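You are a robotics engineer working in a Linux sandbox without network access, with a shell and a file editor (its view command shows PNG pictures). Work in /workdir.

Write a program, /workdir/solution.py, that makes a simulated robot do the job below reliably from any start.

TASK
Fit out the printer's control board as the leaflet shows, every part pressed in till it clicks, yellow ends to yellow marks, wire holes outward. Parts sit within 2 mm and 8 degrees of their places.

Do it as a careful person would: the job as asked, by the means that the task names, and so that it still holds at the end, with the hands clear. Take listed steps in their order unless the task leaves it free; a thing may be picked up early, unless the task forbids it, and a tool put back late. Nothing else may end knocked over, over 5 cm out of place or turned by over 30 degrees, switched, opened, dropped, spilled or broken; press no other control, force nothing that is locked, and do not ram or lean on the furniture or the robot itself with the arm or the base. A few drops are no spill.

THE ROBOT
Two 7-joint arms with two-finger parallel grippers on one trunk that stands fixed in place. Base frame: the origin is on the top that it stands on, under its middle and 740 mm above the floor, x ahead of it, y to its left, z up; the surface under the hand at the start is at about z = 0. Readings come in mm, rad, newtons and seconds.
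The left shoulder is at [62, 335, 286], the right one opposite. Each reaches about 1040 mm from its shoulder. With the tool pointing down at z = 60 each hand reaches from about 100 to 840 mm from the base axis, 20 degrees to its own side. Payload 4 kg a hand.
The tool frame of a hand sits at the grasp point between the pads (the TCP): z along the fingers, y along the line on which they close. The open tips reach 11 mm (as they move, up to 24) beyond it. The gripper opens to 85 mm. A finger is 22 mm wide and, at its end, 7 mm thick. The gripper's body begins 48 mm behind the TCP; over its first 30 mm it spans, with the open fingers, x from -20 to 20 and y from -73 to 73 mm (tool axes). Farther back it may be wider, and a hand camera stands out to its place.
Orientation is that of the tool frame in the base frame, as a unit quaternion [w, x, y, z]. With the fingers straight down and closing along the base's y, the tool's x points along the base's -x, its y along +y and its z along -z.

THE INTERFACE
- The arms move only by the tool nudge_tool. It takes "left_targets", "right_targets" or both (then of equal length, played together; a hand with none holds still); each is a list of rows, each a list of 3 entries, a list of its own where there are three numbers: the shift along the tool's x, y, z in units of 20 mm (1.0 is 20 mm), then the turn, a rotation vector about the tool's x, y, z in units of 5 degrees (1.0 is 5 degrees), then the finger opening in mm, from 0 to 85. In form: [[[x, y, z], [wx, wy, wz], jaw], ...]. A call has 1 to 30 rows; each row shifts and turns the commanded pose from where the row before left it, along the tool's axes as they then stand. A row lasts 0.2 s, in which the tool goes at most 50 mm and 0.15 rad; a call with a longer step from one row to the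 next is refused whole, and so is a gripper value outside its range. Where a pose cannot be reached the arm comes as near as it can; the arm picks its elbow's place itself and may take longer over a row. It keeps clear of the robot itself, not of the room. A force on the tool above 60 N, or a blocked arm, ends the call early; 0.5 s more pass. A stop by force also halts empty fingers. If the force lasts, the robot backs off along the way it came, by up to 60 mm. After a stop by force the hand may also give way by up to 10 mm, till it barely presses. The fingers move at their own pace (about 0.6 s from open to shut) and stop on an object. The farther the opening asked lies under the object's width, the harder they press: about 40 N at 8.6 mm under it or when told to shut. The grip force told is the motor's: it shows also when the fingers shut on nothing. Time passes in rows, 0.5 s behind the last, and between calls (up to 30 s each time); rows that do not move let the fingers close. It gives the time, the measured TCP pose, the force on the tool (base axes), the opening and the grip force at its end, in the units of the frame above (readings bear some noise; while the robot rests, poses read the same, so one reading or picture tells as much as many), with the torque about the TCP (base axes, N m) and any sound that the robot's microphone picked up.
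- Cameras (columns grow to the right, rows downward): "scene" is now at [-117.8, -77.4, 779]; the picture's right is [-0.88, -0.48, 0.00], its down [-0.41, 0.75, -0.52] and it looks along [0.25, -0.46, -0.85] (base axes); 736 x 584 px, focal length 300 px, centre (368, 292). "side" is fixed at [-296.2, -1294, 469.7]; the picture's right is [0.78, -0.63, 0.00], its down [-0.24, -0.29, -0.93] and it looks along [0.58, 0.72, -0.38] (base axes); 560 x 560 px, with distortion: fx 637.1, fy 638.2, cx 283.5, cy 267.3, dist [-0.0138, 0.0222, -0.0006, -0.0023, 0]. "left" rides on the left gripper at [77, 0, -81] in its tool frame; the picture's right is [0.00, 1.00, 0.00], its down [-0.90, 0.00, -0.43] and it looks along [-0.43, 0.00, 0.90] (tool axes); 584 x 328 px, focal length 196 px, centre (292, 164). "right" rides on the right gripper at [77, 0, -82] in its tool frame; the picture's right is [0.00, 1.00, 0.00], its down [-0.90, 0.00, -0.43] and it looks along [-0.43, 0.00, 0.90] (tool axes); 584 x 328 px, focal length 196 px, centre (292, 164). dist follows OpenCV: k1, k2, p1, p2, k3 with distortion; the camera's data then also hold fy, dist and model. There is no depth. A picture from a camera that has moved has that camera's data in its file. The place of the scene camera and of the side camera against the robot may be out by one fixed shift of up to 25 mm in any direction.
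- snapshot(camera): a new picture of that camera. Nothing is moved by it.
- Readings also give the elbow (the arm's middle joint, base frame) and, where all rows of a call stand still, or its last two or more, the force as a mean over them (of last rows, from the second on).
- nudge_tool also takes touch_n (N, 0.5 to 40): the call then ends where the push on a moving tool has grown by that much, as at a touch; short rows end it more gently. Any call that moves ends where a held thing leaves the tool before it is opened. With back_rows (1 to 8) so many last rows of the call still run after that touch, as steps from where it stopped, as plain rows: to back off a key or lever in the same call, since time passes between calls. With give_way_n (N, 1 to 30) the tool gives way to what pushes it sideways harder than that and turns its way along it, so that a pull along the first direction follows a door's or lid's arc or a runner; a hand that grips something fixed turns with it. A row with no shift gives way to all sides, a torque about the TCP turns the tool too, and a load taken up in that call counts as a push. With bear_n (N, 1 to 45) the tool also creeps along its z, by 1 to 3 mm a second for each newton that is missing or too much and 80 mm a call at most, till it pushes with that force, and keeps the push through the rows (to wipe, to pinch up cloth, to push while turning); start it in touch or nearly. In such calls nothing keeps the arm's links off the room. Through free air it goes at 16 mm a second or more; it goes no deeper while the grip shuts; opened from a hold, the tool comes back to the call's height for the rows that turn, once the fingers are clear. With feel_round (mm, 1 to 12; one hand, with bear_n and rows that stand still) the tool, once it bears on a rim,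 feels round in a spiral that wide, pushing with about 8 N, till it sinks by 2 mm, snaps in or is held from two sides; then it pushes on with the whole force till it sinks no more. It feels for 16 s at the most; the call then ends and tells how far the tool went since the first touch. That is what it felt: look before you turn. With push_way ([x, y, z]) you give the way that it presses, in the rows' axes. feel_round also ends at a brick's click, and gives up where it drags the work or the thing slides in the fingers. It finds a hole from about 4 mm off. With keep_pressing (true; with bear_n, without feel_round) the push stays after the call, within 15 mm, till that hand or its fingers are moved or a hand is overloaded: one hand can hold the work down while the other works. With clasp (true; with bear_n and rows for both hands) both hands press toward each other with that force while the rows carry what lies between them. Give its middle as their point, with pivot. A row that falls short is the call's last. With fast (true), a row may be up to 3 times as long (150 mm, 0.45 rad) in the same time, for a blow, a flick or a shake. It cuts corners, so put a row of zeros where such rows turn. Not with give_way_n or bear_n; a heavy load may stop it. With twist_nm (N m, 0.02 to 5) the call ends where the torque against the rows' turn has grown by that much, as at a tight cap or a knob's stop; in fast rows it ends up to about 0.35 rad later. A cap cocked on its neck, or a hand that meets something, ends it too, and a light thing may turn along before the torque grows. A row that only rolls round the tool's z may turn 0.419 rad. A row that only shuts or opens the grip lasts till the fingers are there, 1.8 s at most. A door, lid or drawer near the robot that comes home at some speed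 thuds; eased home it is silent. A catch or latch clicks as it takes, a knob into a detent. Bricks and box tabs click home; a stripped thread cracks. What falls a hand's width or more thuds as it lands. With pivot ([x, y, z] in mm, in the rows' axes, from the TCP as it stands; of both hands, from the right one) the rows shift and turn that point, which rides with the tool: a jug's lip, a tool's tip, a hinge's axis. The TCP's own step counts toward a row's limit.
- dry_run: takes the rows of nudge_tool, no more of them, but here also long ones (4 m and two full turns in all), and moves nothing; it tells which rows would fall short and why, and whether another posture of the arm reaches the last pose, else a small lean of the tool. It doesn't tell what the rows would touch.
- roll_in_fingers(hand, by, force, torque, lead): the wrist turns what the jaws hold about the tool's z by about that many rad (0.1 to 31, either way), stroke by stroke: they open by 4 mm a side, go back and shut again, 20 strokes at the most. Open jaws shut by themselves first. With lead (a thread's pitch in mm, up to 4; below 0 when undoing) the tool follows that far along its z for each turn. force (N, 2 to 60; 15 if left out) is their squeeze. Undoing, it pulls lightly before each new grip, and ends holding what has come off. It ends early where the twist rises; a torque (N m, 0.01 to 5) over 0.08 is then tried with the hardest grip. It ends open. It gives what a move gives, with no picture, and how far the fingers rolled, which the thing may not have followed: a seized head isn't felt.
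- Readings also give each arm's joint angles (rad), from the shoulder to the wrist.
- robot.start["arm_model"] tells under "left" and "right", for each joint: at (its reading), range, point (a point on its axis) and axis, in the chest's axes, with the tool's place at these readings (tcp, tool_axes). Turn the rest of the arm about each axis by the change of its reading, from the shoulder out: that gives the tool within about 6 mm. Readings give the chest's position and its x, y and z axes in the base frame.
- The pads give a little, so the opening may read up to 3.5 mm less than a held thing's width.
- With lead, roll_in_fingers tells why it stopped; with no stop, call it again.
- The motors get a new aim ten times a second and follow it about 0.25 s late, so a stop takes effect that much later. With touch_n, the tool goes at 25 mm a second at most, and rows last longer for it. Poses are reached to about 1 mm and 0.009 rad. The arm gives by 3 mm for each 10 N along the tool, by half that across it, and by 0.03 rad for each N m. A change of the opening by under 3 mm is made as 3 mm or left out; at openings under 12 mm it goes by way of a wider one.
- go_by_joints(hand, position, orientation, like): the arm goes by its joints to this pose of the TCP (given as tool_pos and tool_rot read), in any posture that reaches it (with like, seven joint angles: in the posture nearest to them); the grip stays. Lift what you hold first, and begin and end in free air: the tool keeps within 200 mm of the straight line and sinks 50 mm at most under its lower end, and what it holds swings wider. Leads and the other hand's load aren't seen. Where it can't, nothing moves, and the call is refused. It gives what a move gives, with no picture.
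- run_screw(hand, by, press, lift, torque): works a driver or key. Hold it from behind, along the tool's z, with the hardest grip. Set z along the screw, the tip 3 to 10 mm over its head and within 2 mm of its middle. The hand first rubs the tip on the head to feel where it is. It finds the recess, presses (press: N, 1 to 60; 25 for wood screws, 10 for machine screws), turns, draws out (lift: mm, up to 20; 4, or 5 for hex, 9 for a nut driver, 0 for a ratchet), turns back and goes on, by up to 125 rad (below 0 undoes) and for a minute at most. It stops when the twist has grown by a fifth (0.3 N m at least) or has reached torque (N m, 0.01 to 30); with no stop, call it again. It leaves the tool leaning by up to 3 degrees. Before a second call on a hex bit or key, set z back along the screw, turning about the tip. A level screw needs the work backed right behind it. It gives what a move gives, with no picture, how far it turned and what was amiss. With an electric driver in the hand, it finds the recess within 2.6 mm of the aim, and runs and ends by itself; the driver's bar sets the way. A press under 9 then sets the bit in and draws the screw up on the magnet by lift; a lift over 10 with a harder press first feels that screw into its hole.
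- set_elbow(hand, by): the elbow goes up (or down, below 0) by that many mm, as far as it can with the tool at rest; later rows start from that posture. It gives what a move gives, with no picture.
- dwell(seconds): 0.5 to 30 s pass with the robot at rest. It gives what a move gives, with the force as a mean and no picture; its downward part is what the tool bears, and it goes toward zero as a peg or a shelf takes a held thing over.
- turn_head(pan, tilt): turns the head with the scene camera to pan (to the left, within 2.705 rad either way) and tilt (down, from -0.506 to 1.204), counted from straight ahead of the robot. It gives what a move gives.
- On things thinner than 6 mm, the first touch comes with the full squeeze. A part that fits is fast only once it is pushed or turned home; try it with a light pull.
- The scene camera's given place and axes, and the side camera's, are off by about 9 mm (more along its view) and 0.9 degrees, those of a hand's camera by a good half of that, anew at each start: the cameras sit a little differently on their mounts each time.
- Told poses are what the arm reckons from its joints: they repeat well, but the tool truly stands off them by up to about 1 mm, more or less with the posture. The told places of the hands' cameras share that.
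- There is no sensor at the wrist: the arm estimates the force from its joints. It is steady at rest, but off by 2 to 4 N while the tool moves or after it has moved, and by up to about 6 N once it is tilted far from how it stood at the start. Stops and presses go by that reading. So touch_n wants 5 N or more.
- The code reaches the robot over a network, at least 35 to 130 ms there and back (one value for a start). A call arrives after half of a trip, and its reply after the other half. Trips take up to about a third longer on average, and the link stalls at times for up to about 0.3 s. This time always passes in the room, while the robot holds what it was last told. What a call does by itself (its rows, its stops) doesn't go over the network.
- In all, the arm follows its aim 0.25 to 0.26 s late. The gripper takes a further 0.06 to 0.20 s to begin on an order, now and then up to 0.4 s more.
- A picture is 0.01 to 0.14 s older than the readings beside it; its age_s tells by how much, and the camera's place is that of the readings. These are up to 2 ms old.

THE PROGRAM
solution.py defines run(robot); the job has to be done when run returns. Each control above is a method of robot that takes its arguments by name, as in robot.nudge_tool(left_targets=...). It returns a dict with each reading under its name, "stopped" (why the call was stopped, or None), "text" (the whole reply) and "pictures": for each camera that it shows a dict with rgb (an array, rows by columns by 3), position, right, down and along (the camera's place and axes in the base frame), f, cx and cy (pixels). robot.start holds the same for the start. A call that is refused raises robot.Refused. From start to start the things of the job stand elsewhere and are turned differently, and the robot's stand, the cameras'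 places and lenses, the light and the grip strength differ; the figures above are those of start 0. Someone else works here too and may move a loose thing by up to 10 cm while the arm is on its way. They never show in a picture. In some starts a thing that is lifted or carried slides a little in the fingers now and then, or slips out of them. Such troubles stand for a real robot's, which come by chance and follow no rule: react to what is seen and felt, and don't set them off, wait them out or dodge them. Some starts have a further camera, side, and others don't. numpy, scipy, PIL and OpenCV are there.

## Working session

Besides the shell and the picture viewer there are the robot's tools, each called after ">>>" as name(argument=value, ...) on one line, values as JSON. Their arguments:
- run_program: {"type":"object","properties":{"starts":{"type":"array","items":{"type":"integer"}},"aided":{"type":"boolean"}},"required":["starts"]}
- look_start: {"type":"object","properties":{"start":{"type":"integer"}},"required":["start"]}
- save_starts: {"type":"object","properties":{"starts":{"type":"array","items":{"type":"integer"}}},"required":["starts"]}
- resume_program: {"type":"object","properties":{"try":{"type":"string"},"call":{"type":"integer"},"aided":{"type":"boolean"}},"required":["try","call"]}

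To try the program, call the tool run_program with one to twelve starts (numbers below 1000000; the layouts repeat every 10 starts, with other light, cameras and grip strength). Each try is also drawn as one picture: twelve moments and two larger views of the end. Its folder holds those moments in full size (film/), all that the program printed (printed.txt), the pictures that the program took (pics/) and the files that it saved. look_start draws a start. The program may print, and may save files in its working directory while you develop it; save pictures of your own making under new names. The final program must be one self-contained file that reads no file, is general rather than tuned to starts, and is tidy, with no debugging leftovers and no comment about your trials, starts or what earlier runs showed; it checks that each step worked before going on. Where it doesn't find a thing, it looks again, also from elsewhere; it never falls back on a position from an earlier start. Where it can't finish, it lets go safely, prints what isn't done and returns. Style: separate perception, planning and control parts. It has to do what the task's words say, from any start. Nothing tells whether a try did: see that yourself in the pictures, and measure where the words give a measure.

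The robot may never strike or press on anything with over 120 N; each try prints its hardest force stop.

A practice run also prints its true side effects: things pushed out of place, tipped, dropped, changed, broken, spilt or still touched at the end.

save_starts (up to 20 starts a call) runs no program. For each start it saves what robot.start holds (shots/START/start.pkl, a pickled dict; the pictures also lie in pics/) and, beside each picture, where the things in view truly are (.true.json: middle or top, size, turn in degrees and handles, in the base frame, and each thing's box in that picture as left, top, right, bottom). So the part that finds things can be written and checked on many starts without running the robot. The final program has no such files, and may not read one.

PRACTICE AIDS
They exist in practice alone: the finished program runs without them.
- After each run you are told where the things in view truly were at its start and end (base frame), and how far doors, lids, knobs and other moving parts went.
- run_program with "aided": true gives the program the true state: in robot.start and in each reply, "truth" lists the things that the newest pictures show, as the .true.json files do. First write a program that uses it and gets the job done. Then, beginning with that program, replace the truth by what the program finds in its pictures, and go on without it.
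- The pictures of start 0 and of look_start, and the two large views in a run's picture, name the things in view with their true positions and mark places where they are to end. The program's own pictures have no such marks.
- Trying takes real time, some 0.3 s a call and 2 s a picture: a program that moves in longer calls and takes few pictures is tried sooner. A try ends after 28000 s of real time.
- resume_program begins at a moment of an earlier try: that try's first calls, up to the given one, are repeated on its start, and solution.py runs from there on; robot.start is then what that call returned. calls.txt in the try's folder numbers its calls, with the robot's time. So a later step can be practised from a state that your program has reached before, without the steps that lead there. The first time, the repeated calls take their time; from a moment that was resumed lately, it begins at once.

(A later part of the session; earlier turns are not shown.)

```bash
cd /workdir && cat src/h_control.py src/i_scout.py
```

```text
# ======================================================================================
# Control: moving an arm
# ======================================================================================

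class Trouble(Exception):
    """A step did not go as planned."""


class NoWay(Trouble):
    """An arm did not get to a pose."""


class NotFound(Trouble):
    """A part was looked for in vain."""


class Dropped(Trouble):
    """A held part left the fingers."""


class Arm:
    """One arm: its readings, its camera and its plain moves."""

    def __init__(self, robot, readings, hand):
        self.robot, self.readings, self.hand = robot, readings, hand
        self.chain = Chain(robot.start['arm_model'][hand], np.array(readings['chest position']))
        self.jaw = min(85.0, self.gap)
        self.load = self.held_gap = None
        self.camera = HandCamera(hand)
        self.reading_offsets = []

    def _reading(self, name):
        return np.array(self.readings[f'{self.hand}_{name}'], float)

    @property
    def tool(self):
        w, x, y, z = self._reading('tool_rot')
        return pose(Rotation.from_quat([x, y, z, w]).as_matrix(), self._reading('tool_pos'))

    @property
    def joints(self):
        return self._reading('joint angles')

    @property
    def gap(self):
        return float(self._reading('finger_gap'))

    @property
    def force(self):
        return self._reading('wrist_force')

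    def balls(self):
        """The whole arm as balls."""
        hand = hand_balls(self.gap)
        links = self.chain.link_balls(self.chain.forward(self.joints)[0])[0]
        return np.vstack([self.chain.column, links, placed(hand[hand[:, 3] > 7], self.tool)])

    def _call(self, control, **arguments):
        try:
            reply = getattr(self.robot, control)(**arguments)
        except self.robot.Refused as refusal:
            raise NoWay(f'{control} was refused: {refusal}') from None
        self.readings.update(reply)
        if self.load is not None and self.gap < self.held_gap - max(1.8, 0.55 * (self.held_gap - self.jaw)):
            self.load = None
            raise Dropped(f'the {self.hand} hand lost its part')
        return reply

    def run_rows(self, steps, **options):
        """Steps are poses, each relative to the one before."""
        rows = [[(v[:3] / 20).tolist(), (np.degrees(v[3:]) / 5).tolist(), float(self.jaw)] for v in map(untwist, steps)]
        return self._call('nudge_tool', **{f'{self.hand}_targets': rows}, **options)

    def follow(self, tools, **options):
        """Goes through the poses, one row each."""
        for i in range(0, len(tools), 30):
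            part = [tools[i - 1] if i else self.tool] + list(tools[i:i + 30])
            reply = self.run_rows([inverse(a) @ b for a, b in zip(part, part[1:])], **options)
            if reply['stopped']:
                break
        return reply

    def line(self, goal, step=45.0, **options):
        return self.follow(straight(self.tool, goal, step), **options)

    def feel_along(self, tools, force):
        """Goes through the poses up to a touch, which counts once it is felt twice. Gives the way that is left."""
        stopped = self.follow(tools, touch_n=force)['stopped']
        if stopped and apart(self.tool, tools[-1])[0] > 1.5:
            nearest = np.argmin([apart(self.tool, tool)[0] for tool in tools])
            self.line(blend(self.tool, tools[0], min(1, 2 / (apart(self.tool, tools[0])[0] + 0.1))))
            self.follow(tools[nearest:], touch_n=force)
        return apart(self.tool, tools[-1])[0]

    def settle_at(self, goal, within=0.12):
        """Takes out what is left of the way to a pose."""
        for _ in range(3):
            mm, degrees = apart(self.tool, goal)
            if mm < within and degrees < 2 * within:
                break
            self.line(goal, 10)

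    def swing(self, postures):
        """Goes through the postures by the joints, in steps short enough to be taken straight."""
        for goal in postures:
            for q in self.chain.split(self.joints, goal):
                reply = self._go_by_joints(q)
                if reply['stopped'] or np.abs(self.joints - q).max() > 0.45:
                    raise Trouble(f'the {self.hand} arm did not get to its posture: {reply["stopped"]}')

    def _go_by_joints(self, q):
        """Where the robot refuses this, the tool is led along the same way row by row."""
        tools = self.chain.forward(np.linspace(self.joints, q, 9)[1:])[2]
        x, y, z, w = Rotation.from_matrix(tools[-1, :3, :3]).as_quat().tolist()
        try:
            return self._call('go_by_joints', hand=self.hand, position=tools[-1, :3, 3].tolist(),
                              orientation=[w, x, y, z], like=q.tolist())
        except NoWay:
            return self.follow([tool for a, b in zip([self.tool, *tools], tools) for tool in straight(a, b)])

    def open_to(self, gap):
        self.jaw, self.load = float(np.clip(gap, 0, 85)), None
        for _ in range(2):
            if abs(self.gap - self.jaw) > 1.5:
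                self.run_rows([np.eye(4)] * 2)

    def grip(self, width):
        self.jaw = max(0.0, width - 10.0)
        self.run_rows([np.eye(4)] * 3)
        self.held_gap = self.gap

    def press(self, way, force, **options):
        """Pushes along a way given in the base frame."""
        return self.run_rows([np.eye(4)] * 4, bear_n=force, push_way=(way @ self.tool[:3, :3]).tolist(), **options)

    def look(self, robot_balls):
        """A new picture; the camera's told pose is the finer reading of where the hand is."""
        picture = self.robot.snapshot(camera=self.hand)['pictures'][self.hand]
        left, _, right = np.linalg.svd(np.c_[picture['right'], picture['down'], picture['along']])
        tool = pose(left @ right, picture['position']) @ inverse(CAMERA_MOUNT)
        self.reading_offsets.append(self.tool[:3, 3] - tool[:3, 3])
        tool = shift(np.median(self.reading_offsets, axis=0)) @ tool
        return self.camera.view(picture, tool, self.gap, robot_balls)


def other_hand(hand):
    return HANDS[hand == HANDS[0]]


class Crew:
    """Both arms. One works while the other waits out on its own side."""

    def __init__(self, robot, bench):
        readings = dict(robot.start)
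        self.bench = bench
        self.arms = {hand: Arm(robot, readings, hand) for hand in HANDS}
        self.parked = set()

    def motion(self, hand, foreseen=False):
        """The planner for one arm; if `foreseen`, with the other arm taken to be out of the way."""
        arm, other = self.arms[hand], self.arms[other_hand(hand)]
        balls = other.chain.column if foreseen and other.hand not in self.parked else other.balls()
        return Motion(arm.chain, self.bench.furniture, self.bench.clutter(), np.vstack([balls, HEAD_POST]), arm.gap, arm.load)

    def look(self, hand):
        return self.arms[hand].look(np.vstack([self.arms[hand].chain.column, self.arms[other_hand(hand)].balls(), HEAD_POST]))

    def go(self, hand, goal):
        self.park(other_hand(hand))
        self.parked.discard(hand)
        self._travel(hand, goal)

    def park(self, hand):
        if hand in self.parked:
            return
        arm = self.arms[hand]
        side = np.sign(arm.chain.shoulder[1])
        poses = [shift(170, side * 740, 380) @ tool_pointing(azimuth, 0) for azimuth in range(0, 360, 90)]
        for goal in sorted(poses, key=lambda at: apart(at, arm.tool)[1]):
            with contextlib.suppress(NoWay):
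                self._travel(hand, goal)
                self.parked.add(hand)
                return

    def _travel(self, hand, goal):
        arm, trouble = self.arms[hand], None
        for _ in range(3):
            legs = self.motion(hand).plan(arm.tool, arm.joints, goal)
            if legs is None:
                break
            try:
                for how, way in legs:
                    if how == 'swing':
                        arm.swing(way)
                    elif max(apart(arm.tool, way)) > 0.5 and arm.line(way)['stopped']:
                        raise Trouble(f'the {hand} arm was stopped: {arm.readings["stopped"]}')
            except Dropped:
                raise
            except Trouble as stop:
                trouble = stop
            if max(apart(arm.tool, goal)) < 3:
                return
        raise NoWay(f'the {hand} hand found no way to {goal[:3, 3].round()}' + (f' ({trouble})' if trouble else ''))


# ======================================================================================
# Control: looking over the bench
# ======================================================================================

STRIP = 200.0
UNSEEN_FURNITURE = Solids.block((335, -2000, 0), (900, 2000, 190)) + Solids.block((450, -2000, 0), (900, 2000, 280))
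GOOD_READING, FAIR_READING = 0.5, 0.3


class Scout:
    """Leads the hand cameras over the bench and keeps the account of what lies there."""

    def __init__(self, crew, bench, head_picture):
        self.crew, self.bench, self.top = crew, bench, TopMap()
        eye, along = np.array(head_picture['position']), np.array(head_picture['along'])
        self.middle = float(np.clip(eye[1] - along[1] * eye[2] / min(along[2], -0.3), -700, 700))
        self.main = 'right' if self.middle < 0 else 'left'
        self.lost_at = []

    def survey(self):
        """Finds the board, the holders, the furniture and the parts that show from above."""
        hand, strips, board = self.main, {}, None
        self.crew.arms[hand].open_to(85)
        ways = np.sign(self.middle - self.crew.arms[hand].tool[1, 3]) * np.array([-2, -1, 0, 1, 2, 3, 4, 5, -3, -4, -5])
        for count, y in enumerate(self.middle + STRIP * ways):
            strips[y] = self._overhead(hand, 240, y, 330) if abs(y) < 1050 else None
            if count >= 4 and strips[y] or count == 4:
                board = find_board([view for view in strips.values() if view])
                if board is not None:
                    break
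        if board is None:
            raise Trouble('the board was not found')
        self.bench.board, self.middle = board, board[1, 3]
        for y in np.r_[min(strips) - STRIP * np.arange(1, 4), max(strips) + STRIP * np.arange(1, 4)]:
            if abs(y - self.middle) < WORK_SPAN + 40:
                strips[y] = self._overhead(hand, 240, y, 330)
        self.calibrate(hand)
        views = [self.crew.arms[hand].camera.revised(view) for view in strips.values() if view]
        self.bench.holders = find_holders(views)
        self.bench.furniture = Solids()
        for view in views:
            self.note(view)
        self.bench.furniture = self.top.furniture(self.bench.clutter())
        self.bench.parts = [part for part in self.bench.parts if self._in_work_area(part.centre)]

    def calibrate(self, hand):
        """Finds out, from views of the board, how a hand's camera sits on its mount."""
        arm = self.crew.arms[hand]
        if arm.camera.calibrated:
            return
        first = not self.crew.arms[other_hand(hand)].camera.calibrated
        views = list(itertools.islice(self._views(hand, self.bench.board[:3, 3], 175, WIDE_RAYS, by_turn=True), 6))
        if len(views) < 2:
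            raise Trouble(f'the {hand} camera could not be brought over the board')
        for _ in range(2):
            arm.camera.mount, board, arm.camera.blur = calibrate(views, self.bench.board, 20 if first else 1)
            self.bench.board = board if first else self.bench.board
            views = [arm.camera.revised(view) for view in views]
        arm.camera.calibrated = True

    def _overhead(self, hand, x, y, height):
        arm = self.crew.arms[hand]
        for tool in itertools.islice(overhead_poses(self.crew.motion(hand, True), arm.camera.mount, arm.tool, x, y, height), 3):
            with contextlib.suppress(NoWay):
                self.crew.go(hand, tool)
                return self.crew.look(hand)
        return None

    def _views(self, hand, target, depth, rays, part=None, by_turn=False):
        """Views of a point from ever new sides."""
        arm = self.crew.arms[hand]
        arm.open_to(85)
        vantages = Vantages(self.crew.motion(hand, True), arm.camera.mount,
                            self.bench.clutter(part) + self.bench.furniture, target, depth, rays)
        for _ in range(14):
            tool = vantages.next(arm.tool, arm.joints, by_turn)
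            if tool is None:
                return
            try:
                self.crew.go(hand, tool)
            except NoWay:
                vantages.taken.pop()
            else:
                yield self.crew.look(hand)

    def _any_views(self, target, depth, rays, part=None):
        """Views by the main hand, and where that has none by the other."""
        for hand in (self.main, other_hand(self.main)):
            self.calibrate(hand)
            yield from self._views(hand, target, depth, rays, part)

    def _in_work_area(self, point):
        return (OPEN_ZONE[0] - 30 < point[0] < 560 and abs(point[1] - self.middle) < WORK_SPAN + 40
                and self.bench.furniture.clearance(np.r_[point, 0])[()] > -10)

    def note(self, view):
        """Enters the parts that a view shows anew and strikes out those that are gone. Gives the view's blobs."""
        bench, bare = self.bench, bare_top(view)
        self.top.add(view, bare)
        bench.spots = self.top.spots(self.middle)
        eye = view.camera[:3, 3]
        blobs = find_blobs(view, bare, bench.board, bench.holders, cover(view, bench.seated_outlines(), 3))
        blobs = [blob for blob in blobs if self._in_work_area(blob.pose[:3, 3]) and unit(eye - blob.pose[:3, 3])[2] > 0.5]
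        plain, known = bare | is_pink(view.rgb), np.zeros_like(bare)
        for part in bench.loose():
            corners = part.solids().corners()
            mask = cover(view, corners)
            own = [blob for blob in blobs if blob.share_in(mask) > 0.3]
            if not own and view.shows(corners.reshape(-1, 3)).all() and plain[mask].mean() > 0.95:
                self.lose(part)
                continue
            nearest = min(own, key=lambda blob: np.linalg.norm(blob.pose[:3, 3] - part.centre), default=None)
            if nearest and part.kind is None and nearest.whole and nearest.distance < part.distance - 20:
                part.take(nearest)
            known |= cover(view, part.solids().corners(), 3)
        bench.parts += [Part().take(blob) for blob in blobs if blob.share_in(known) < 0.3]
        return blobs

    def lose(self, part):
        if part in self.bench.parts:
            self.bench.parts.remove(part)
            self.lost_at.append(part.centre)

    def inspect(self, part):
        """Reads the kind and pose of a part, and of those close to it, from near by."""
        part.forget()
        seen, sure = [], False
        rays = WIDE_RAYS + ((-0.45, -0.35), (0.45, -0.35)) if part.long else NEAR_RAYS
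        for view in self._any_views(part.centre, 165 if part.long else 105, rays, part):
            seen.append(self.note(view))
            if part not in self.bench.parts:
                return
            if len(seen) in (3, 5):
                sure = self._read(part, seen)
            if sure or len(seen) == 5:
                break
        if part.kind is None:
            part.likeness, part.distance = dict.fromkeys(KINDS, 0.0), 0.0
            if not self._blobs_of(part, seen):
                self.lose(part)
        for other in self.bench.loose():
            if other.kind is None and other is not part and other.solids().clearance(np.r_[part.centre, 0], 99)[()] < 45:
                self._read(other, seen)

    @staticmethod
    def _blobs_of(part, seen):
        def off(blob):
            return np.linalg.norm((blob.pose[:3, 3] - part.centre)[:2])
        nearest = [min(blobs, key=off) for blobs in seen if blobs]
        return sorted((blob for blob in nearest if off(blob) < (70 if part.long else 20)), key=lambda blob: not blob.whole)

    def _read(self, part, seen):
        """Sets the part's kind and pose if the views allow; tells whether they leave no doubt."""
        blobs = self._blobs_of(part, seen)
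        if len(blobs) < 2:
            return False
        likeness = {kind: np.mean([blob.likeness(kind) for blob in blobs]) for kind in KINDS}
        kinds = [kind for kind in KINDS if likeness[kind] > max(0.4, max(likeness.values()) - 0.25)]
        kinds = [BRIDGE] if BRIDGE in kinds else kinds
        if not kinds:
            return False
        centre = crossing(blobs)
        leaning = bool(self.bench.clutter(part).clearance(np.r_[centre, 0])[()] < 15) and not part.long
        levels = [0.0] + [HOLDER.high[0, 2], BOARD_HEIGHT + PLATE.high[0, 2]] * leaning
        readings = recognise(blobs, kinds, levels, leaning)
        if readings[0].explained < GOOD_READING and not leaning and not part.long:
            readings = sorted(readings + recognise(blobs, kinds, levels, True), key=lambda reading: reading.cost)
        best = readings[0]
        if best.explained > FAIR_READING:
            part.kind, part.pose, part.likeness = best.kind, best.pose, likeness
        rivals = [r for r in readings[1:] if r.kind is not best.kind or not same_pose(best.kind, r.pose, best.pose)]
        return best.explained > GOOD_READING and len(blobs) > 2 and all(r.cost > 1.06 * best.cost for r in rivals)

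    def find(self, kind):
        """A loose part of this kind whose pose is known."""
        searches = self._searches(kind)
        while True:
            known = [part for part in self.bench.loose() if part.kind is kind]
            likely = [part for part in self.bench.loose() if part.kind is None
                      and part.likeness[kind] > max(0.45, max(part.likeness.values()) - 0.2)]
            if known and (not likely or min(len(part.failures) for part in known) < 2):
                return min(reversed(known), key=lambda part: len(part.failures))
            if likely:
                self.inspect(max(likely, key=lambda part: part.likeness[kind] - len(part.failures)))
            elif not next(searches, False):
                raise NotFound(f'no {kind.name} was found')

    def _searches(self, kind):
        """Ever wider looks for a part that is missing."""
        while self.lost_at:
            for view in itertools.islice(self._any_views(np.r_[self.lost_at.pop()[:2], 10], 220, WIDE_RAYS), 2):
                self.note(view)
                yield True
        tried = []
        for _ in range(8):
            cells = self.top.unseen(self.middle)
            robot = np.vstack([arm.chain.column[:1] for arm in self.crew.arms.values()] + [HEAD_POST[:1]] + tried)
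            cells = np.c_[cells, np.zeros(len(cells))]
            cells = cells[(ball_gaps(cells[:, None], robot) > 12) & (self.bench.furniture.clearance(cells + (0, 0, 9, 0)) > 0)]
            if not len(cells):
                break
            tried.append(cells[np.abs(cells[:, 1] - self.middle).argmin()] + (0, 0, 0, 25))
            for view in itertools.islice(self._any_views(tried[-1][:3], 200, WIDE_RAYS), 1):
                self.note(view)
                yield True
        for part in self.bench.loose():
            part.distance = np.inf
        for y in self.middle + 150 * np.array([0, -1, -2, -3, 1, 2, 3]):
            view = self._overhead(self.main, 220, y, 250)
            if view:
                self.note(view)
                yield True
        for part in sorted(self.bench.loose(), key=lambda part: -part.likeness[kind])[:4]:
            self.inspect(part)
            yield True
```

```bash
cd /workdir && cat src/j_work.py src/g_views.py
```

```text
# ======================================================================================
# Control: picking, laying down and pressing in
# ======================================================================================

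PROBE_FORCE, PRESS_FORCE = 15.0, 34.0


def clicked(reply):
    return bool(reply.get('heard')) and 'thud' not in str(reply['heard'])


class Handling:
    """Carries out one move of one part."""

    def __init__(self, crew, scout, part, move):
        self.crew, self.scout, self.bench = crew, scout, crew.bench
        self.part, self.move, self.kind, self.handle = part, move, part.kind, move.grasp.handle
        self.arm, self.held = crew.arms[move.hand], None

    def carry_out(self):
        self._pick()
        try:
            if self.move.seat:
                self._insert()
            else:
                self._lay_down(self.move.end)
        except Dropped:
            self.scout.lost_at.append(self.arm.tool[:3, 3])
            raise
        except Trouble:
            if self.arm.load is not None:
                self._put_back()
            raise

    def _look(self):
        return self.crew.look(self.arm.hand)

    def _go(self, tool):
        self.crew.go(self.arm.hand, tool)

    def _tool_for(self, at, height=0.0):
        """The tool pose that has the held part so high over a pose."""
        return shift(0, 0, height) @ at @ inverse(self.held)

    def _confirm(self, view, least):
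        """Refines the lying part's pose from a view."""
        reading = confirm(self.kind, self.part.pose, view)
        if reading.explained < least or not same_pose(self.kind, reading.pose, self.part.pose, 4, 10):
            return False
        self.part.pose = reading.pose
        return True

    def _pick(self):
        arm, part, grasp = self.arm, self.part, self.move.grasp
        self.scout.calibrate(arm.hand)
        self.crew.park(other_hand(arm.hand))
        arm.open_to(self.handle.width + 2 * self.move.opening)
        self._go(hover_over(part.pose @ grasp.tool))
        if not self._confirm(self._look(), 0.2):
            part.forget()
            raise Trouble(f'the {self.kind.name} no longer lies as it was seen')
        tool = part.pose @ grasp.tool
        arm.feel_along([shift(0, 0, up) @ tool @ shift(0, 0, -back) for up, back in ((3, 26), (2, 20), (1, 14), (0.5, 9), (0, 5), (0, 2), (0, 0))], 11)
        view = self._look()
        self._confirm(view, 0.2)
        if apart(arm.tool, part.pose @ grasp.tool)[0] > 3.5:
            self._let_go_where_it_lies('the fingers did not get round')
        if apart(arm.tool, part.pose @ grasp.tool)[0] > 0.7 and not arm.readings['stopped']:
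            arm.line(part.pose @ grasp.tool, 2, touch_n=10)
        self.held = self._squared(inverse(arm.tool) @ part.pose)
        arm.grip(self.handle.width)
        if not -3.6 < arm.gap - self.handle.width < 1.8:
            self._let_go_where_it_lies('the fingers did not close rightly on')
        self.bench.parts.remove(part)
        arm.load = placed(self.kind.balls(), self.held)
        self.picked_at = arm.tool

    def _squared(self, held):
        """The part's pose in the tool once the pads have closed on its handle."""
        middle, axis = apply(held, self.handle.middle), held[:3, self.handle.axis]
        square = pose(Rotation.align_vectors([np.sign(axis[1]) * EY], [axis])[0].as_matrix())
        return shift(middle * (1, 0, 1)) @ square @ shift(-middle) @ held

    def _let_go_where_it_lies(self, why):
        self.arm.open_to(max(self.arm.gap, self.handle.width + 2 * self.move.opening))
        self.arm.line(hover_over(self.arm.tool), 10)
        self.part.forget()
        raise Trouble(f'{why} the {self.kind.name}')

    def _check_hold(self, view, board):
        """Looks how the part sits in the fingers; gives how far it has slid and turned."""
        reading = read_in_hand(self.kind, self.handle, self.held, view, board)
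        return apart(reading.pose @ shift(self.kind.middle), self.held @ shift(self.kind.middle))

    def _lift(self):
        self.arm.line(shift(0, 0, 45) @ self.arm.tool, 15)
        self._check_hold(self._look(), self.bench.board)

    def _lay_down(self, at):
        arm, part = self.arm, self.part
        self._lift()
        self._go(self._tool_for(at, 25))
        self._check_hold(self._look(), self.bench.board)
        arm.feel_along([self._tool_for(at, z) for z in (19, 14, 10, 7, 4.5, 2.5, 1, 0, -0.5)], 10)
        part.pose = self.kind.set_down(at)
        part.pose = shift(*apply(arm.tool @ self.held, self.kind.middle)[:2], 0) @ part.pose
        self.bench.parts.append(part)
        self._release(PICK_OPENING)
        if not self._confirm(self._look(), GOOD_READING):
            part.forget()

    def _put_back(self):
        self._lay_down(self.move.start)
        self.part.forget()

    def _release(self, opening):
        self.arm.open_to(max(12.0, self.arm.gap + 1 + 2 * opening))
        self.arm.line(hover_over(self.arm.tool), 8)

    def _aim(self, board, doubt):
        """Looks at the board past the held part; gives the view and the board's pose as seen from here."""
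        view = without(self._look(), self.bench.seated_outlines())
        held = Solids.of(self.kind.shape, view.tool @ self.held).corners()
        return view, locate_board(board, without(view, held, 4), np.array(self.move.seat.place), doubt)

    def _height(self, goal):
        return (inverse(goal) @ self.arm.tool @ self.held)[2, 3]

    def _insert(self):
        arm, travel = self.arm, self.kind.travel
        in_board = inverse(self.bench.board) @ self.move.end
        self._lift()
        self._go(self._tool_for(self.move.end, travel + 25))
        view, board = self._aim(self.bench.board, 4)
        self._check_hold(view, board)
        arm.feel_along([self._tool_for(board @ in_board, travel + z) for z in (20, 15, 10, 7, 5)], 11)
        view, board = self._aim(board, 1)
        self._check_hold(view, board)
        goal = board @ in_board
        for x, y, spiral in ((0, 0, 0), (0, 0, 4), (1.5, 1.5, 6), (-1.5, -1.5, 6)):
            arm.settle_at(self._tool_for(goal @ shift(x, y, 0), travel + 3), 0.4)
            reply = arm.press(-EZ, PRESS_FORCE, feel_round=spiral) if spiral else arm.press(-EZ, PROBE_FORCE)
            if not clicked(reply) and self._height(goal) < travel - 1.8:
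                reply = arm.press(-EZ, PRESS_FORCE)
            if clicked(reply):
                break
            arm.line(shift(0, 0, travel + 4 - self._height(goal)) @ arm.tool, 4)
        else:
            arm.line(shift(0, 0, 20) @ arm.tool, 8)
            raise Trouble(f'the {self.kind.name} did not click in')
        self.part.pose, self.part.seat, self.move.seat.filled = self.move.end, self.move.seat, True
        self.bench.parts.append(self.part)
        self._release(RELEASE_OPENING)
        read_in_seat(self.kind, goal, without(self._look(), self.bench.seated_outlines(self.part)), board)


# ======================================================================================
# The job
# ======================================================================================

class Job:
    """Fills the board's seats in the leaflet's order."""

    def __init__(self, robot):
        self.bench = Bench(UNSEEN_FURNITURE)
        self.crew = Crew(robot, self.bench)
        self.scout = Scout(self.crew, self.bench, robot.start['pictures']['scene'])
        self.seats = leaflet_seats()

    def work(self):
        self.scout.survey()
        for _, seats in itertools.groupby(self.seats, key=lambda seat: seat.step):
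            seats = list(seats)
            for seat in seats * 2:
                self._fill(seat)

    def _fill(self, seat):
        troubles = 0
        for _ in range(12):
            if seat.filled or troubles == 5:
                return
            try:
                self._next_move(seat)
            except Trouble as trouble:
                print(f'{seat.label}: {trouble}')
                troubles = 5 if isinstance(trouble, NotFound) else troubles + 1

    def _planner(self, part, seat):
        motions = {hand: self.crew.motion(hand, True) for hand in HANDS}
        costs = {hand: 1.2 * (hand != self.scout.main) + 1.0 * (not arm.camera.calibrated) for hand, arm in self.crew.arms.items()}
        return MovePlanner(self.bench, motions, costs, part, seat)

    def _next_move(self, seat):
        part = self.scout.find(seat.kind)
        move = self._planner(part, seat).next_move()
        if move is None:
            part, move = self._make_room(part)
        try:
            Handling(self.crew, self.scout, part, move).carry_out()
        except Trouble:
            part.failures.append(move)
            raise

    def _make_room(self, part):
        """A neighbour that may be in the way of a part, and the move that takes it aside."""
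        def gap(other):
            return other.solids().clearance(np.r_[part.centre, 0], 999)[()]
        for other in sorted((p for p in self.bench.loose() if p is not part and gap(p) < 110), key=gap):
            if other.kind is None:
                self.scout.inspect(other)
                raise Trouble(f'the {part.kind.name} is hemmed in')
            move = self._planner(other, next(seat for seat in self.seats if seat.kind is other.kind)).move_aside()
            if move:
                return other, move
        name = part.kind.name
        part.forget()
        raise Trouble(f'no grasp was found for the {name}')

    def finish(self):
        """Takes both hands clear and tells what is left undone."""
        for hand, arm in self.crew.arms.items():
            with contextlib.suppress(Trouble):
                self.crew.park(hand)
        undone = [f'{seat.label} ({seat.kind.name})' for seat in self.seats if not seat.filled]
        print('Not fitted: ' + ', '.join(undone) if undone else 'All parts are fitted.')


def run(robot):
    job = Job(robot)
    try:
        job.work()
    except Trouble as trouble:
        print(f'Stopped: {trouble}')
    finally:
        job.finish()


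# ======================================================================================
# Planning: where to look from
# ======================================================================================

NEAR_RAYS = ((0, -0.3), (-0.7, -0.2), (0.7, -0.2), (0, -0.58), (0, 0.3))
WIDE_RAYS = ((0, -0.35),)


class Vantages:
    """Tool poses from which a hand's camera sees a point along one of its rays, from `depth` or farther."""

    TURNS = np.array([tool_pointing(azimuth, lean) for azimuth in range(0, 360, 30) for lean in (-45, -25.5, 0, 20)])

    def __init__(self, motion, mount, blockers, target, depth, rays):
        self.motion, self.taken = motion, []
        cameras, hand = self.TURNS @ mount, placed(motion.hand, self.TURNS)
        hangs = cameras[:, 2, 3] - (hand[..., 2] - hand[..., 3]).min(1)
        tools, ways, depths = [], [], []
        for ray, lowest in itertools.product(rays, (40, 85, 150)):
            way = cameras[:, :3, :3] @ np.r_[ray, 1]
            far = np.maximum(depth + lowest - 40, (lowest + hangs - target[2]) / np.maximum(-way[:, 2], 0.1))
            tools.append(self.TURNS.copy())
            tools[-1][:, :3, 3] = target - far[:, None] * way - cameras[:, :3, 3]
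            ways.append(way)
            depths.append(far)
        tools, ways, depths = np.concatenate(tools), np.concatenate(ways), np.concatenate(depths)
        lengths = np.linalg.norm(ways, axis=1)
        sights, lengths = ways / lengths[:, None], lengths * depths
        keep = (sights[:, 2] < -0.6) & (motion.chain.wrist_slack(tools) > 8)
        self.tools, self.sights, lengths, depths = tools[keep], sights[keep], lengths[keep], depths[keep]
        self.costs = depths / 50
        if keep.any():
            room = motion.hand_room(self.tools, low=True)
            along = np.geomspace(16, lengths, 12).T[..., None]
            line = np.concatenate([target - along * self.sights[:, None], np.zeros_like(along)], -1)
            robot = ball_gaps(line, np.vstack([motion.chain.column, motion.other]))
            hidden = np.clip(1 - blockers.clearance(line).min(1) / 7, 0, 2) + 3 * np.clip(1 - robot / 15, 0, 2)
            self.costs += np.where(room > 12, 2 * np.maximum(1 - room / 30, 0), np.inf) + 1.5 * hidden

    def next(self, tool, q, by_turn=False):
        """The next pose: near the present one, and unlike those taken in its line of sight or else in its turn."""
        if not len(self.tools):
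            return None

        def degrees_from(other):
            return np.degrees(np.arccos(np.clip(((self.tools[:, :3, :3] * other[:3, :3]).sum((1, 2)) - 1) / 2, -1, 1)))
        turns, mm = degrees_from(tool), np.linalg.norm(self.tools[:, :3, 3] - tool[:3, 3], axis=1)
        costs = self.costs + turns / 120 + mm / 800
        if self.taken and by_turn:
            costs -= 6 * np.minimum(np.min([degrees_from(self.tools[i]) for i in self.taken], axis=0) / 80, 1)
        elif self.taken:
            angles = np.degrees(np.arccos(np.clip(self.sights @ self.sights[self.taken].T, -1, 1))).min(1)
            costs += 0.7 * (turns > 45) - 4 * np.minimum(angles / 45, 1)
        for i in np.argsort(costs)[:60]:
            usable = np.isfinite(self.costs[i]) and len(self.motion.ranked(self.tools[i], q))
            self.costs[i] = np.inf
            if usable:
                self.taken.append(i)
                return self.tools[i]
        return None


def overhead_poses(motion, mount, tool, x, y, height):
    """Tool poses whose camera looks straight down on a strip across the bench, the handiest first."""
    tools = []
    for side, ahead, up in itertools.product((-1, 1), (0, 40, 80, -40), (0, 50)):
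        turned = tool_pointing(90 * side, -25.5)
        at = shift(np.array([x + ahead, y - side * height / 3, height + up]) - apply(turned, mount[:3, 3])) @ turned
        tools.append((abs(ahead) / 40 + up / 40 + apart(tool, at)[1] / 120, at))
    return (at for _, at in sorted(tools, key=lambda t: t[0])
            if motion.hand_room([at])[0] > 20 and len(motion.ranked(at, np.zeros(7), 20)))
```

```bash
cd /workdir && cat src/g_grasp.py src/g_moves.py
```

```text
# ======================================================================================
# Planning: grasps
# ======================================================================================

CELL = 0.4
ACROSS, ALONG = np.arange(-17, 17.01, CELL), np.arange(-8, 24, CELL)
BOX_EDGES = np.array([(a, b) for a in range(8) for b in range(a) if a ^ b in (1, 2, 4)])
APPROACHES = np.arange(0, 360, 4)
MOST_TILT = 70


def grip_frame(handle, approach):
    """Tool axes at the handle's middle, in the part's frame."""
    y = np.eye(3)[handle.axis]
    z = turn(y, approach)[:3, :3] @ (EX if handle.axis == 2 else -EZ)
    return pose(np.c_[np.cross(y, z), y, z], handle.middle)


def sections(corners, near, far):
    """Outlines (x, z) of what boxes have between y = near and y = far."""
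    a, b = corners[:, BOX_EDGES[:, 0]], corners[:, BOX_EDGES[:, 1]]
    run = b[..., 1] - a[..., 1]
    cuts = np.sort((np.array([near, far]) - a[..., 1:2]) / np.where(np.abs(run) < 1e-6, 1e-6, run)[..., None])
    inside = (cuts[..., 1] > 0) & (cuts[..., 0] < 1)
    points = (a[:, :, None] + np.clip(cuts, 0, 1)[..., None] * (b - a)[:, :, None])[..., ::2]
    return [cv2.convexHull(p[keep].reshape(-1, 2).astype(np.float32))[:, 0] for p, keep in zip(points, inside) if keep.any()]


class PadMap:
    """For one way of closing, maps over the pad's place: its middle line ACROSS and its tip ALONG the tool."""

    ORIGIN = np.array([ACROSS[0] - 16, ALONG[0] - 42])
    SIZE = (int((np.ptp(ALONG) + 47) / CELL), int((np.ptp(ACROSS) + 32) / CELL))
    PAD = (int(PAD_WIDTH / CELL), int(PAD_LENGTH / CELL))

    @classmethod
    def paint(cls, outlines, approach):
        image = np.zeros(cls.SIZE, np.uint8)
        rot = turn(EY, -approach)[:3:2, :3:2]
        for outline in outlines:
            points = (outline @ rot.T - cls.ORIGIN) / CELL * 8
            cv2.fillConvexPoly(image, np.rint(points).astype(np.int32), 1, cv2.LINE_8, 3)
        return image

    @classmethod
    def _cut(cls, image):
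        left, top = np.rint((np.array([ACROSS[0], ALONG[0]]) - cls.ORIGIN) / CELL).astype(int)
        return image[top:top + len(ALONG), left:left + len(ACROSS)]

    @classmethod
    def clearance(cls, outlines, approach):
        distance = cv2.distanceTransform(1 - cls.paint(outlines, approach), cv2.DIST_L2, 3) * CELL
        kernel = np.ones(cls.PAD[::-1], np.uint8)
        return np.minimum(cls._cut(cv2.erode(distance, kernel, anchor=(cls.PAD[0] // 2, cls.PAD[1] - 1))), 4.0)

    @classmethod
    def sums(cls, image):
        anchor = (cls.PAD[0] // 2, cls.PAD[1] - 1)
        return cls._cut(cv2.boxFilter(image.astype(np.float32), -1, cls.PAD, anchor=anchor, normalize=False)) * CELL ** 2


def finger_outlines(handle, corners, opening, first=0.4):
    """Outlines of the boxes (corners in the part's frame) that lie in the way of either finger."""
    corners = apply(inverse(grip_frame(handle, 0)), corners)
    near, far = handle.width / 2 + first, handle.width / 2 + opening + PAD_THICK + 0.8
    return sections(corners, near, far) + sections(corners, -far, -near)


@dataclass
class Grasp:
    """Where the tool is in the part's frame when the fingers hold it."""
    handle: Handle
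    tool: np.ndarray
    cost: float
    margins: tuple = ()

    def flipped(self):
        return Grasp(self.handle, self.tool @ turn(EZ, 180), self.cost, self.margins)


@functools.lru_cache(maxsize=None)
def hold_cost(kind, handle, approach):
    """How poorly the pads would hold, for each of their places."""
    frame = inverse(grip_frame(handle, 0))
    face = sections(apply(frame, np.where(CORNER_BITS, handle.high, handle.low))[None], -1, 1)
    image = PadMap.paint(face, approach)
    area = PadMap.sums(image)
    own = PadMap.clearance(finger_outlines(handle, kind.shape.corners, 3), approach)
    cost = 60 / (area + 1) + 0.02 * np.abs(ACROSS) + margin_cost(own + 0.3)
    return np.where(area > 9, cost, np.inf).astype(np.float16)


def margin_cost(margin):
    return np.where(margin > 0.5, 1.5 * np.maximum(2.2 - margin, 0) ** 2 - 0.05 * margin + 0.2, np.inf)


def tilt_of(tool):
    return np.degrees(np.arccos(np.clip(-tool[..., 2, 2], -1, 1)))


def grasps(kind, ends, seating=False):
    """The grasps that suit a part at all of the ends, best first. An end is (pose, solids, opening)."""
    found = []
    for handle in kind.handles:
        lever = np.linalg.norm((handle.middle - kind.weight_at)[:2])
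        if seating and lever > 20:
            continue
        tilts = np.array([[tilt_of(at @ grip_frame(handle, a)) for a in APPROACHES] for at, _, _ in ends])
        usable = np.flatnonzero(tilts.max(0) <= MOST_TILT)
        if not len(usable):
            continue
        outlines = [finger_outlines(handle, apply(inverse(at), solids.near(apply(at, handle.middle), 60).corners()), opening, -0.5)
                    for at, solids, opening in ends]
        for i in usable:
            margins = [PadMap.clearance(o, APPROACHES[i]) for o in outlines]
            cost = hold_cost(kind, handle, APPROACHES[i]) + sum(margin_cost(m) for m in margins)
            row, column = np.unravel_index(cost.argmin(), cost.shape)
            if np.isfinite(cost[row, column]):
                tool = grip_frame(handle, APPROACHES[i]) @ shift(ACROSS[column], 0, ALONG[row] - tip_reach(handle.width))
                found.append(Grasp(handle, tool, cost[row, column] + lever / 80 + ((tilts[:, i] / 60) ** 2).sum(),
                                   tuple(m[row, column] for m in margins)))
    return sorted(found, key=lambda grasp: grasp.cost)


# ======================================================================================
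# Planning: moves that take a part from where it lies to its seat
# ======================================================================================

PICK_OPENING, NARROW_OPENING, RELEASE_OPENING = 6.0, 2.5, 2.5
EXTRA_MOVE = 3.0
YAWS = np.array([turn(EZ, a) for a in range(0, 360, 15)])


@dataclass(eq=False)
class Part:
    """A part on the bench. Till it is read from near by it has no kind: it is the blob seen from `distance`."""
    pose: np.ndarray = None
    size: np.ndarray = None
    likeness: dict = None
    distance: float = np.inf
    kind: Kind = None
    seat: Seat = None
    failures: list = field(default_factory=list)

    def take(self, blob):
        self.pose, self.size, self.kind, self.distance = blob.pose, blob.size, None, blob.distance
        self.likeness = {kind: blob.likeness(kind) for kind in KINDS}
        return self

    def forget(self):
        """Keeps only that something lies here."""
        if self.kind:
            (x, y), size, angle = cv2.minAreaRect(apply(self.pose, self.kind.hull)[:, :2].astype(np.float32))
            self.pose, self.size = shift(x, y, 9) @ turn(EZ, angle + 90 * (size[0] > size[1])), np.sort(size)
            self.kind, self.distance = None, np.inf

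    @property
    def centre(self):
        return apply(self.pose, self.kind.middle) if self.kind else self.pose[:3, 3]

    @property
    def long(self):
        return self.kind is BRIDGE if self.kind else self.size[1] > LONGEST_SMALL_PART

    def solids(self):
        if self.kind is None:
            half = self.size / 2 + 3
            return Solids.block((*-half, -9), (*half, 31 if self.long else 15), self.pose)
        if self.seat or self.long:
            return Solids.of(self.kind.body, self.pose)
        return Solids.block(self.kind.shape.outline[0] - 0.7, self.kind.shape.outline[-1] + 0.7, self.pose)


@dataclass
class Bench:
    """All that is known of the bench: tall furniture, the board, the holders, the parts and bare spots."""
    furniture: Solids
    board: np.ndarray = None
    holders: list = field(default_factory=list)
    parts: list = field(default_factory=list)
    spots: np.ndarray = None

    def loose(self):
        return [part for part in self.parts if not part.seat]

    def clutter(self, without=None):
        groups = [part.solids() for part in self.parts if part is not without] + [Solids.of(HOLDER, at) for at in self.holders]
        if self.board is not None:
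            groups += [Solids.of(PLATE, self.board), Solids.of(BOARD, self.board)]
        return Solids(item for solids in groups for item in solids.items)

    def seated_outlines(self, without=None):
        return [corners for part in self.parts if part.seat and part is not without for corners in part.solids().corners()]


@dataclass
class Move:
    """One pick and place: the part goes from `start` to `end`, into the seat if one is given."""
    hand: str
    grasp: Grasp
    start: np.ndarray
    end: np.ndarray
    cost: float
    seat: Seat = None
    opening: float = PICK_OPENING


def bench_top(at):
    """The top near a pose. The finger tips may come closer to it than to other things."""
    return Solids.block((-160, -160, -30), (160, 160, -1.1), shift(at[0, 3], at[1, 3], 0))


def hover_over(tools):
    return shift(0, 0, 4) @ tools @ shift(0, 0, -32)


def body_balls(gap):
    balls = hand_balls(gap)
    return balls[balls[:, 3] > 0]


def clears_top(tool, gap):
    balls = placed(body_balls(gap), tool)
    return (balls[:, 2] - balls[:, 3]).min() > 4


def both_ways(found):
    return [grasp for one in found for grasp in (one, one.flipped())]


@functools.lru_cache(maxsize=None)
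def turnovers(kind, first, second):
    """Grasps that take a part from one of its rests to another, on the open bench."""
    rests = kind.steady_rests[first], kind.steady_rests[second]
    found = grasps(kind, [(rest, bench_top(rest), PICK_OPENING) for rest in rests])
    return [g for g in both_ways(found) if all(clears_top(rest @ g.tool, g.handle.width + 12) for rest in rests)]


class MovePlanner:
    """Finds the next move of one part: into its seat, or to a spot where it can be taken better."""

    def __init__(self, bench, motions, hand_costs, part, seat):
        self.bench, self.motions, self.hand_costs = bench, motions, hand_costs
        self.part, self.seat, self.kind = part, seat, part.kind
        self.clutter = bench.clutter(without=part)
        self.goals = [bench.board @ seat.pose @ turn(EZ, a) for a in (0, 180)[:1 + self.kind.reversible]]

    def strain(self, hand, tools, gap):
        """For tool poses, a cost that grows as the hand gets cramped; infinite where it doesn't fit."""
        motion, out = self.motions[hand], np.full(len(tools), np.inf)
        slack = np.minimum(motion.chain.wrist_slack(tools), motion.chain.wrist_slack(hover_over(tools)))
        keep = np.flatnonzero(slack > 0)
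        if len(keep):
            body = body_balls(gap)
            balls = np.concatenate([placed(body, tools[keep]), placed(body[body[:, 3] > 10], hover_over(tools[keep]))], 1)
            low = np.minimum(self.clutter.clearance(balls, 12).min(1), (balls[..., 2] - balls[..., 3]).min(1))
            tall = np.minimum(self.bench.furniture.clearance(balls).min(1), ball_gaps(balls, motion.other))
            tall = np.minimum(tall, ball_gaps(balls, motion.chain.column))
            cost = sum(np.maximum(1 - room / ample, 0) ** 2 for room, ample in ((low, 8), (tall, 35), (slack[keep], 30)))
            out[keep] = np.where((low > 1.5) & (tall > 7), 2 * cost, np.inf)
        return out

    def reaches(self, hand, tool):
        motion = self.motions[hand]
        return all(len(motion.ranked(at, np.zeros(7))) for at in (tool, hover_over(tool)))

    def _rate(self, hand, found, at, opening):
        tools = np.array([at @ grasp.tool for grasp in found]).reshape(-1, 4, 4)
        widths = np.array([grasp.handle.width for grasp in found])
        costs = np.zeros(len(found))
        for width in set(widths):
            costs[widths == width] = self.strain(hand, tools[widths == width], width + 2 * opening)
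        return costs

    def _own_cost(self, hand, grasp):
        """A grasp's cost, raised where one like it has failed on this part."""
        like = [move for move in self.part.failures if move.hand == hand and apart(move.grasp.tool, grasp.tool)[1] < 14]
        return grasp.cost + self.hand_costs[hand] + 1.5 * len(like)

    def _options(self, found, ends, hands=HANDS, count=5):
        """The best few (cost, hand, grasp) that fit at all the ends (pose, opening)."""
        rated = []
        for hand in hands:
            costs = np.array([self._own_cost(hand, grasp) for grasp in found]) + sum(self._rate(hand, found, *end) for end in ends)
            rated += [(cost, hand, grasp) for cost, grasp in zip(costs, found) if np.isfinite(cost)]
        rated.sort(key=lambda option: option[0])
        usable = (o for o in rated if all(self.reaches(o[1], at @ o[2].tool) for at, _ in ends))
        return list(itertools.islice(usable, count))

    def _here(self, opening):
        return self.part.pose, self.clutter + bench_top(self.part.pose), opening

    def _direct(self, opening):
        moves = []
        for goal in self.goals:
            found = both_ways(grasps(self.kind, [self._here(opening), (goal, self.clutter, RELEASE_OPENING)], seating=True))
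            for cost, hand, grasp in self._options(found, [(self.part.pose, opening), (goal, RELEASE_OPENING)], count=1):
                moves.append(Move(hand, grasp, self.part.pose, goal, cost, self.seat, opening))
        return min(moves, key=lambda move: move.cost, default=None)

    def _onward(self):
        """For each steady rest the best ways on from it: (cost to the end, hand, grasp)."""
        rests = self.kind.steady_rests
        ways = [[] for _ in rests]
        for rest, out in zip(rests, ways):
            for goal in self.goals:
                found = grasps(self.kind, [(rest, bench_top(rest), PICK_OPENING), (goal, self.clutter, RELEASE_OPENING)], seating=True)
                found = [g for g in both_ways(found) if clears_top(rest @ g.tool, g.handle.width + 12)]
                for hand in HANDS:
                    out += self._options(found, [(goal, RELEASE_OPENING)], [hand], 3)
        finish = [min(out, key=lambda way: way[0], default=None) for out in ways]
        for first, second in itertools.product(range(len(rests)), repeat=2):
            if finish[second]:
                cost, hand, _ = finish[second]
                ways[first] += [(cost + EXTRA_MOVE + g.cost, hand, g) for g in turnovers(self.kind, first, second)[:3]]
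        return [sorted(out, key=lambda way: way[0])[:7] for out in ways]

    def _spots(self):
        spots = np.c_[self.bench.spots, np.zeros((len(self.bench.spots), 2))]
        room = (self.clutter + self.bench.furniture).clearance(spots + (0, 0, 8, 0), 150)
        spots = spots[room > (40 if self.kind is not BRIDGE else 30), :3]
        return spots[np.argsort(np.linalg.norm(spots - self.bench.board[:3, 3], axis=1))]

    def _set_down(self, hand, grasp, rest, ways):
        """The best (cost, pose) for laying the part down so that one of the ways on can follow."""
        spots = self._spots[self.motions[hand].chain.in_range(self._spots)]
        spots = spots[np.unique(np.geomspace(1, len(spots), 36).astype(int) - 1)] if len(spots) else spots
        poses = np.array([shift(spot) @ YAWS @ rest for spot in spots]).reshape(-1, 4, 4)
        if not len(poses):
            return None
        room = (self.clutter + self.bench.furniture).clearance(placed(self.kind.balls(), poses)).min(1)
        cost = np.where(room > 14, np.linalg.norm(poses[:, :2, 3] - self.bench.board[:2, 3], axis=1) / 800, np.inf)
        cost += self.strain(hand, poses @ grasp.tool, grasp.handle.width + 2 * PICK_OPENING)
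        poses, cost = poses[np.isfinite(cost)], cost[np.isfinite(cost)]
        best = None
        for onward, next_hand, next_grasp in ways:
            if best and onward + cost.min() > best[0] - 0.2:
                break
            total = cost + onward + sum(self.strain(next_hand, turned @ next_grasp.tool, next_grasp.handle.width + 12) / 2
                                        for turned in (poses @ shift(-3, -3, 0), poses @ shift(3, 3, 0)))
            for i in np.argsort(total)[:8]:
                if total[i] < (best[0] if best else np.inf) and self.reaches(hand, poses[i] @ grasp.tool) \
                        and self.reaches(next_hand, poses[i] @ next_grasp.tool):
                    best = total[i], poses[i]
        return best

    def _staged(self, opening, to_beat):
        firsts, best = [], None
        for rest, ways in zip(self.kind.steady_rests, self._onward):
            if ways and EXTRA_MOVE + ways[0][0] < to_beat:
                found = both_ways(grasps(self.kind, [self._here(opening), (rest, bench_top(rest), PICK_OPENING)]))
                found = [g for g in found if clears_top(rest @ g.tool, g.handle.width + 12)]
                for hand in HANDS:
                    firsts += [(EXTRA_MOVE + cost, hand, grasp, rest, ways)
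                               for cost, _, grasp in self._options(found, [(self.part.pose, opening)], [hand], 2)]
        for cost, hand, grasp, rest, ways in sorted(firsts, key=lambda first: first[0] + first[4][0][0]):
            if cost + ways[0][0] > (best.cost - 0.6 if best else to_beat):
                break
            place = self._set_down(hand, grasp, rest, ways)
            if place and cost + place[0] < (best.cost if best else to_beat):
                best = Move(hand, grasp, self.part.pose, place[1], cost + place[0], None, opening)
        return best

    def move_aside(self):
        """A move that takes the part out of another's way."""
        return self._staged(PICK_OPENING, np.inf) or self._staged(NARROW_OPENING, np.inf)

    def next_move(self):
        for opening in (PICK_OPENING, NARROW_OPENING):
            direct = self._direct(opening)
            if direct and direct.cost < EXTRA_MOVE + 1:
                return direct
            move = self._staged(opening, direct.cost if direct else np.inf) or direct
            if move:
                return move
        return None
```

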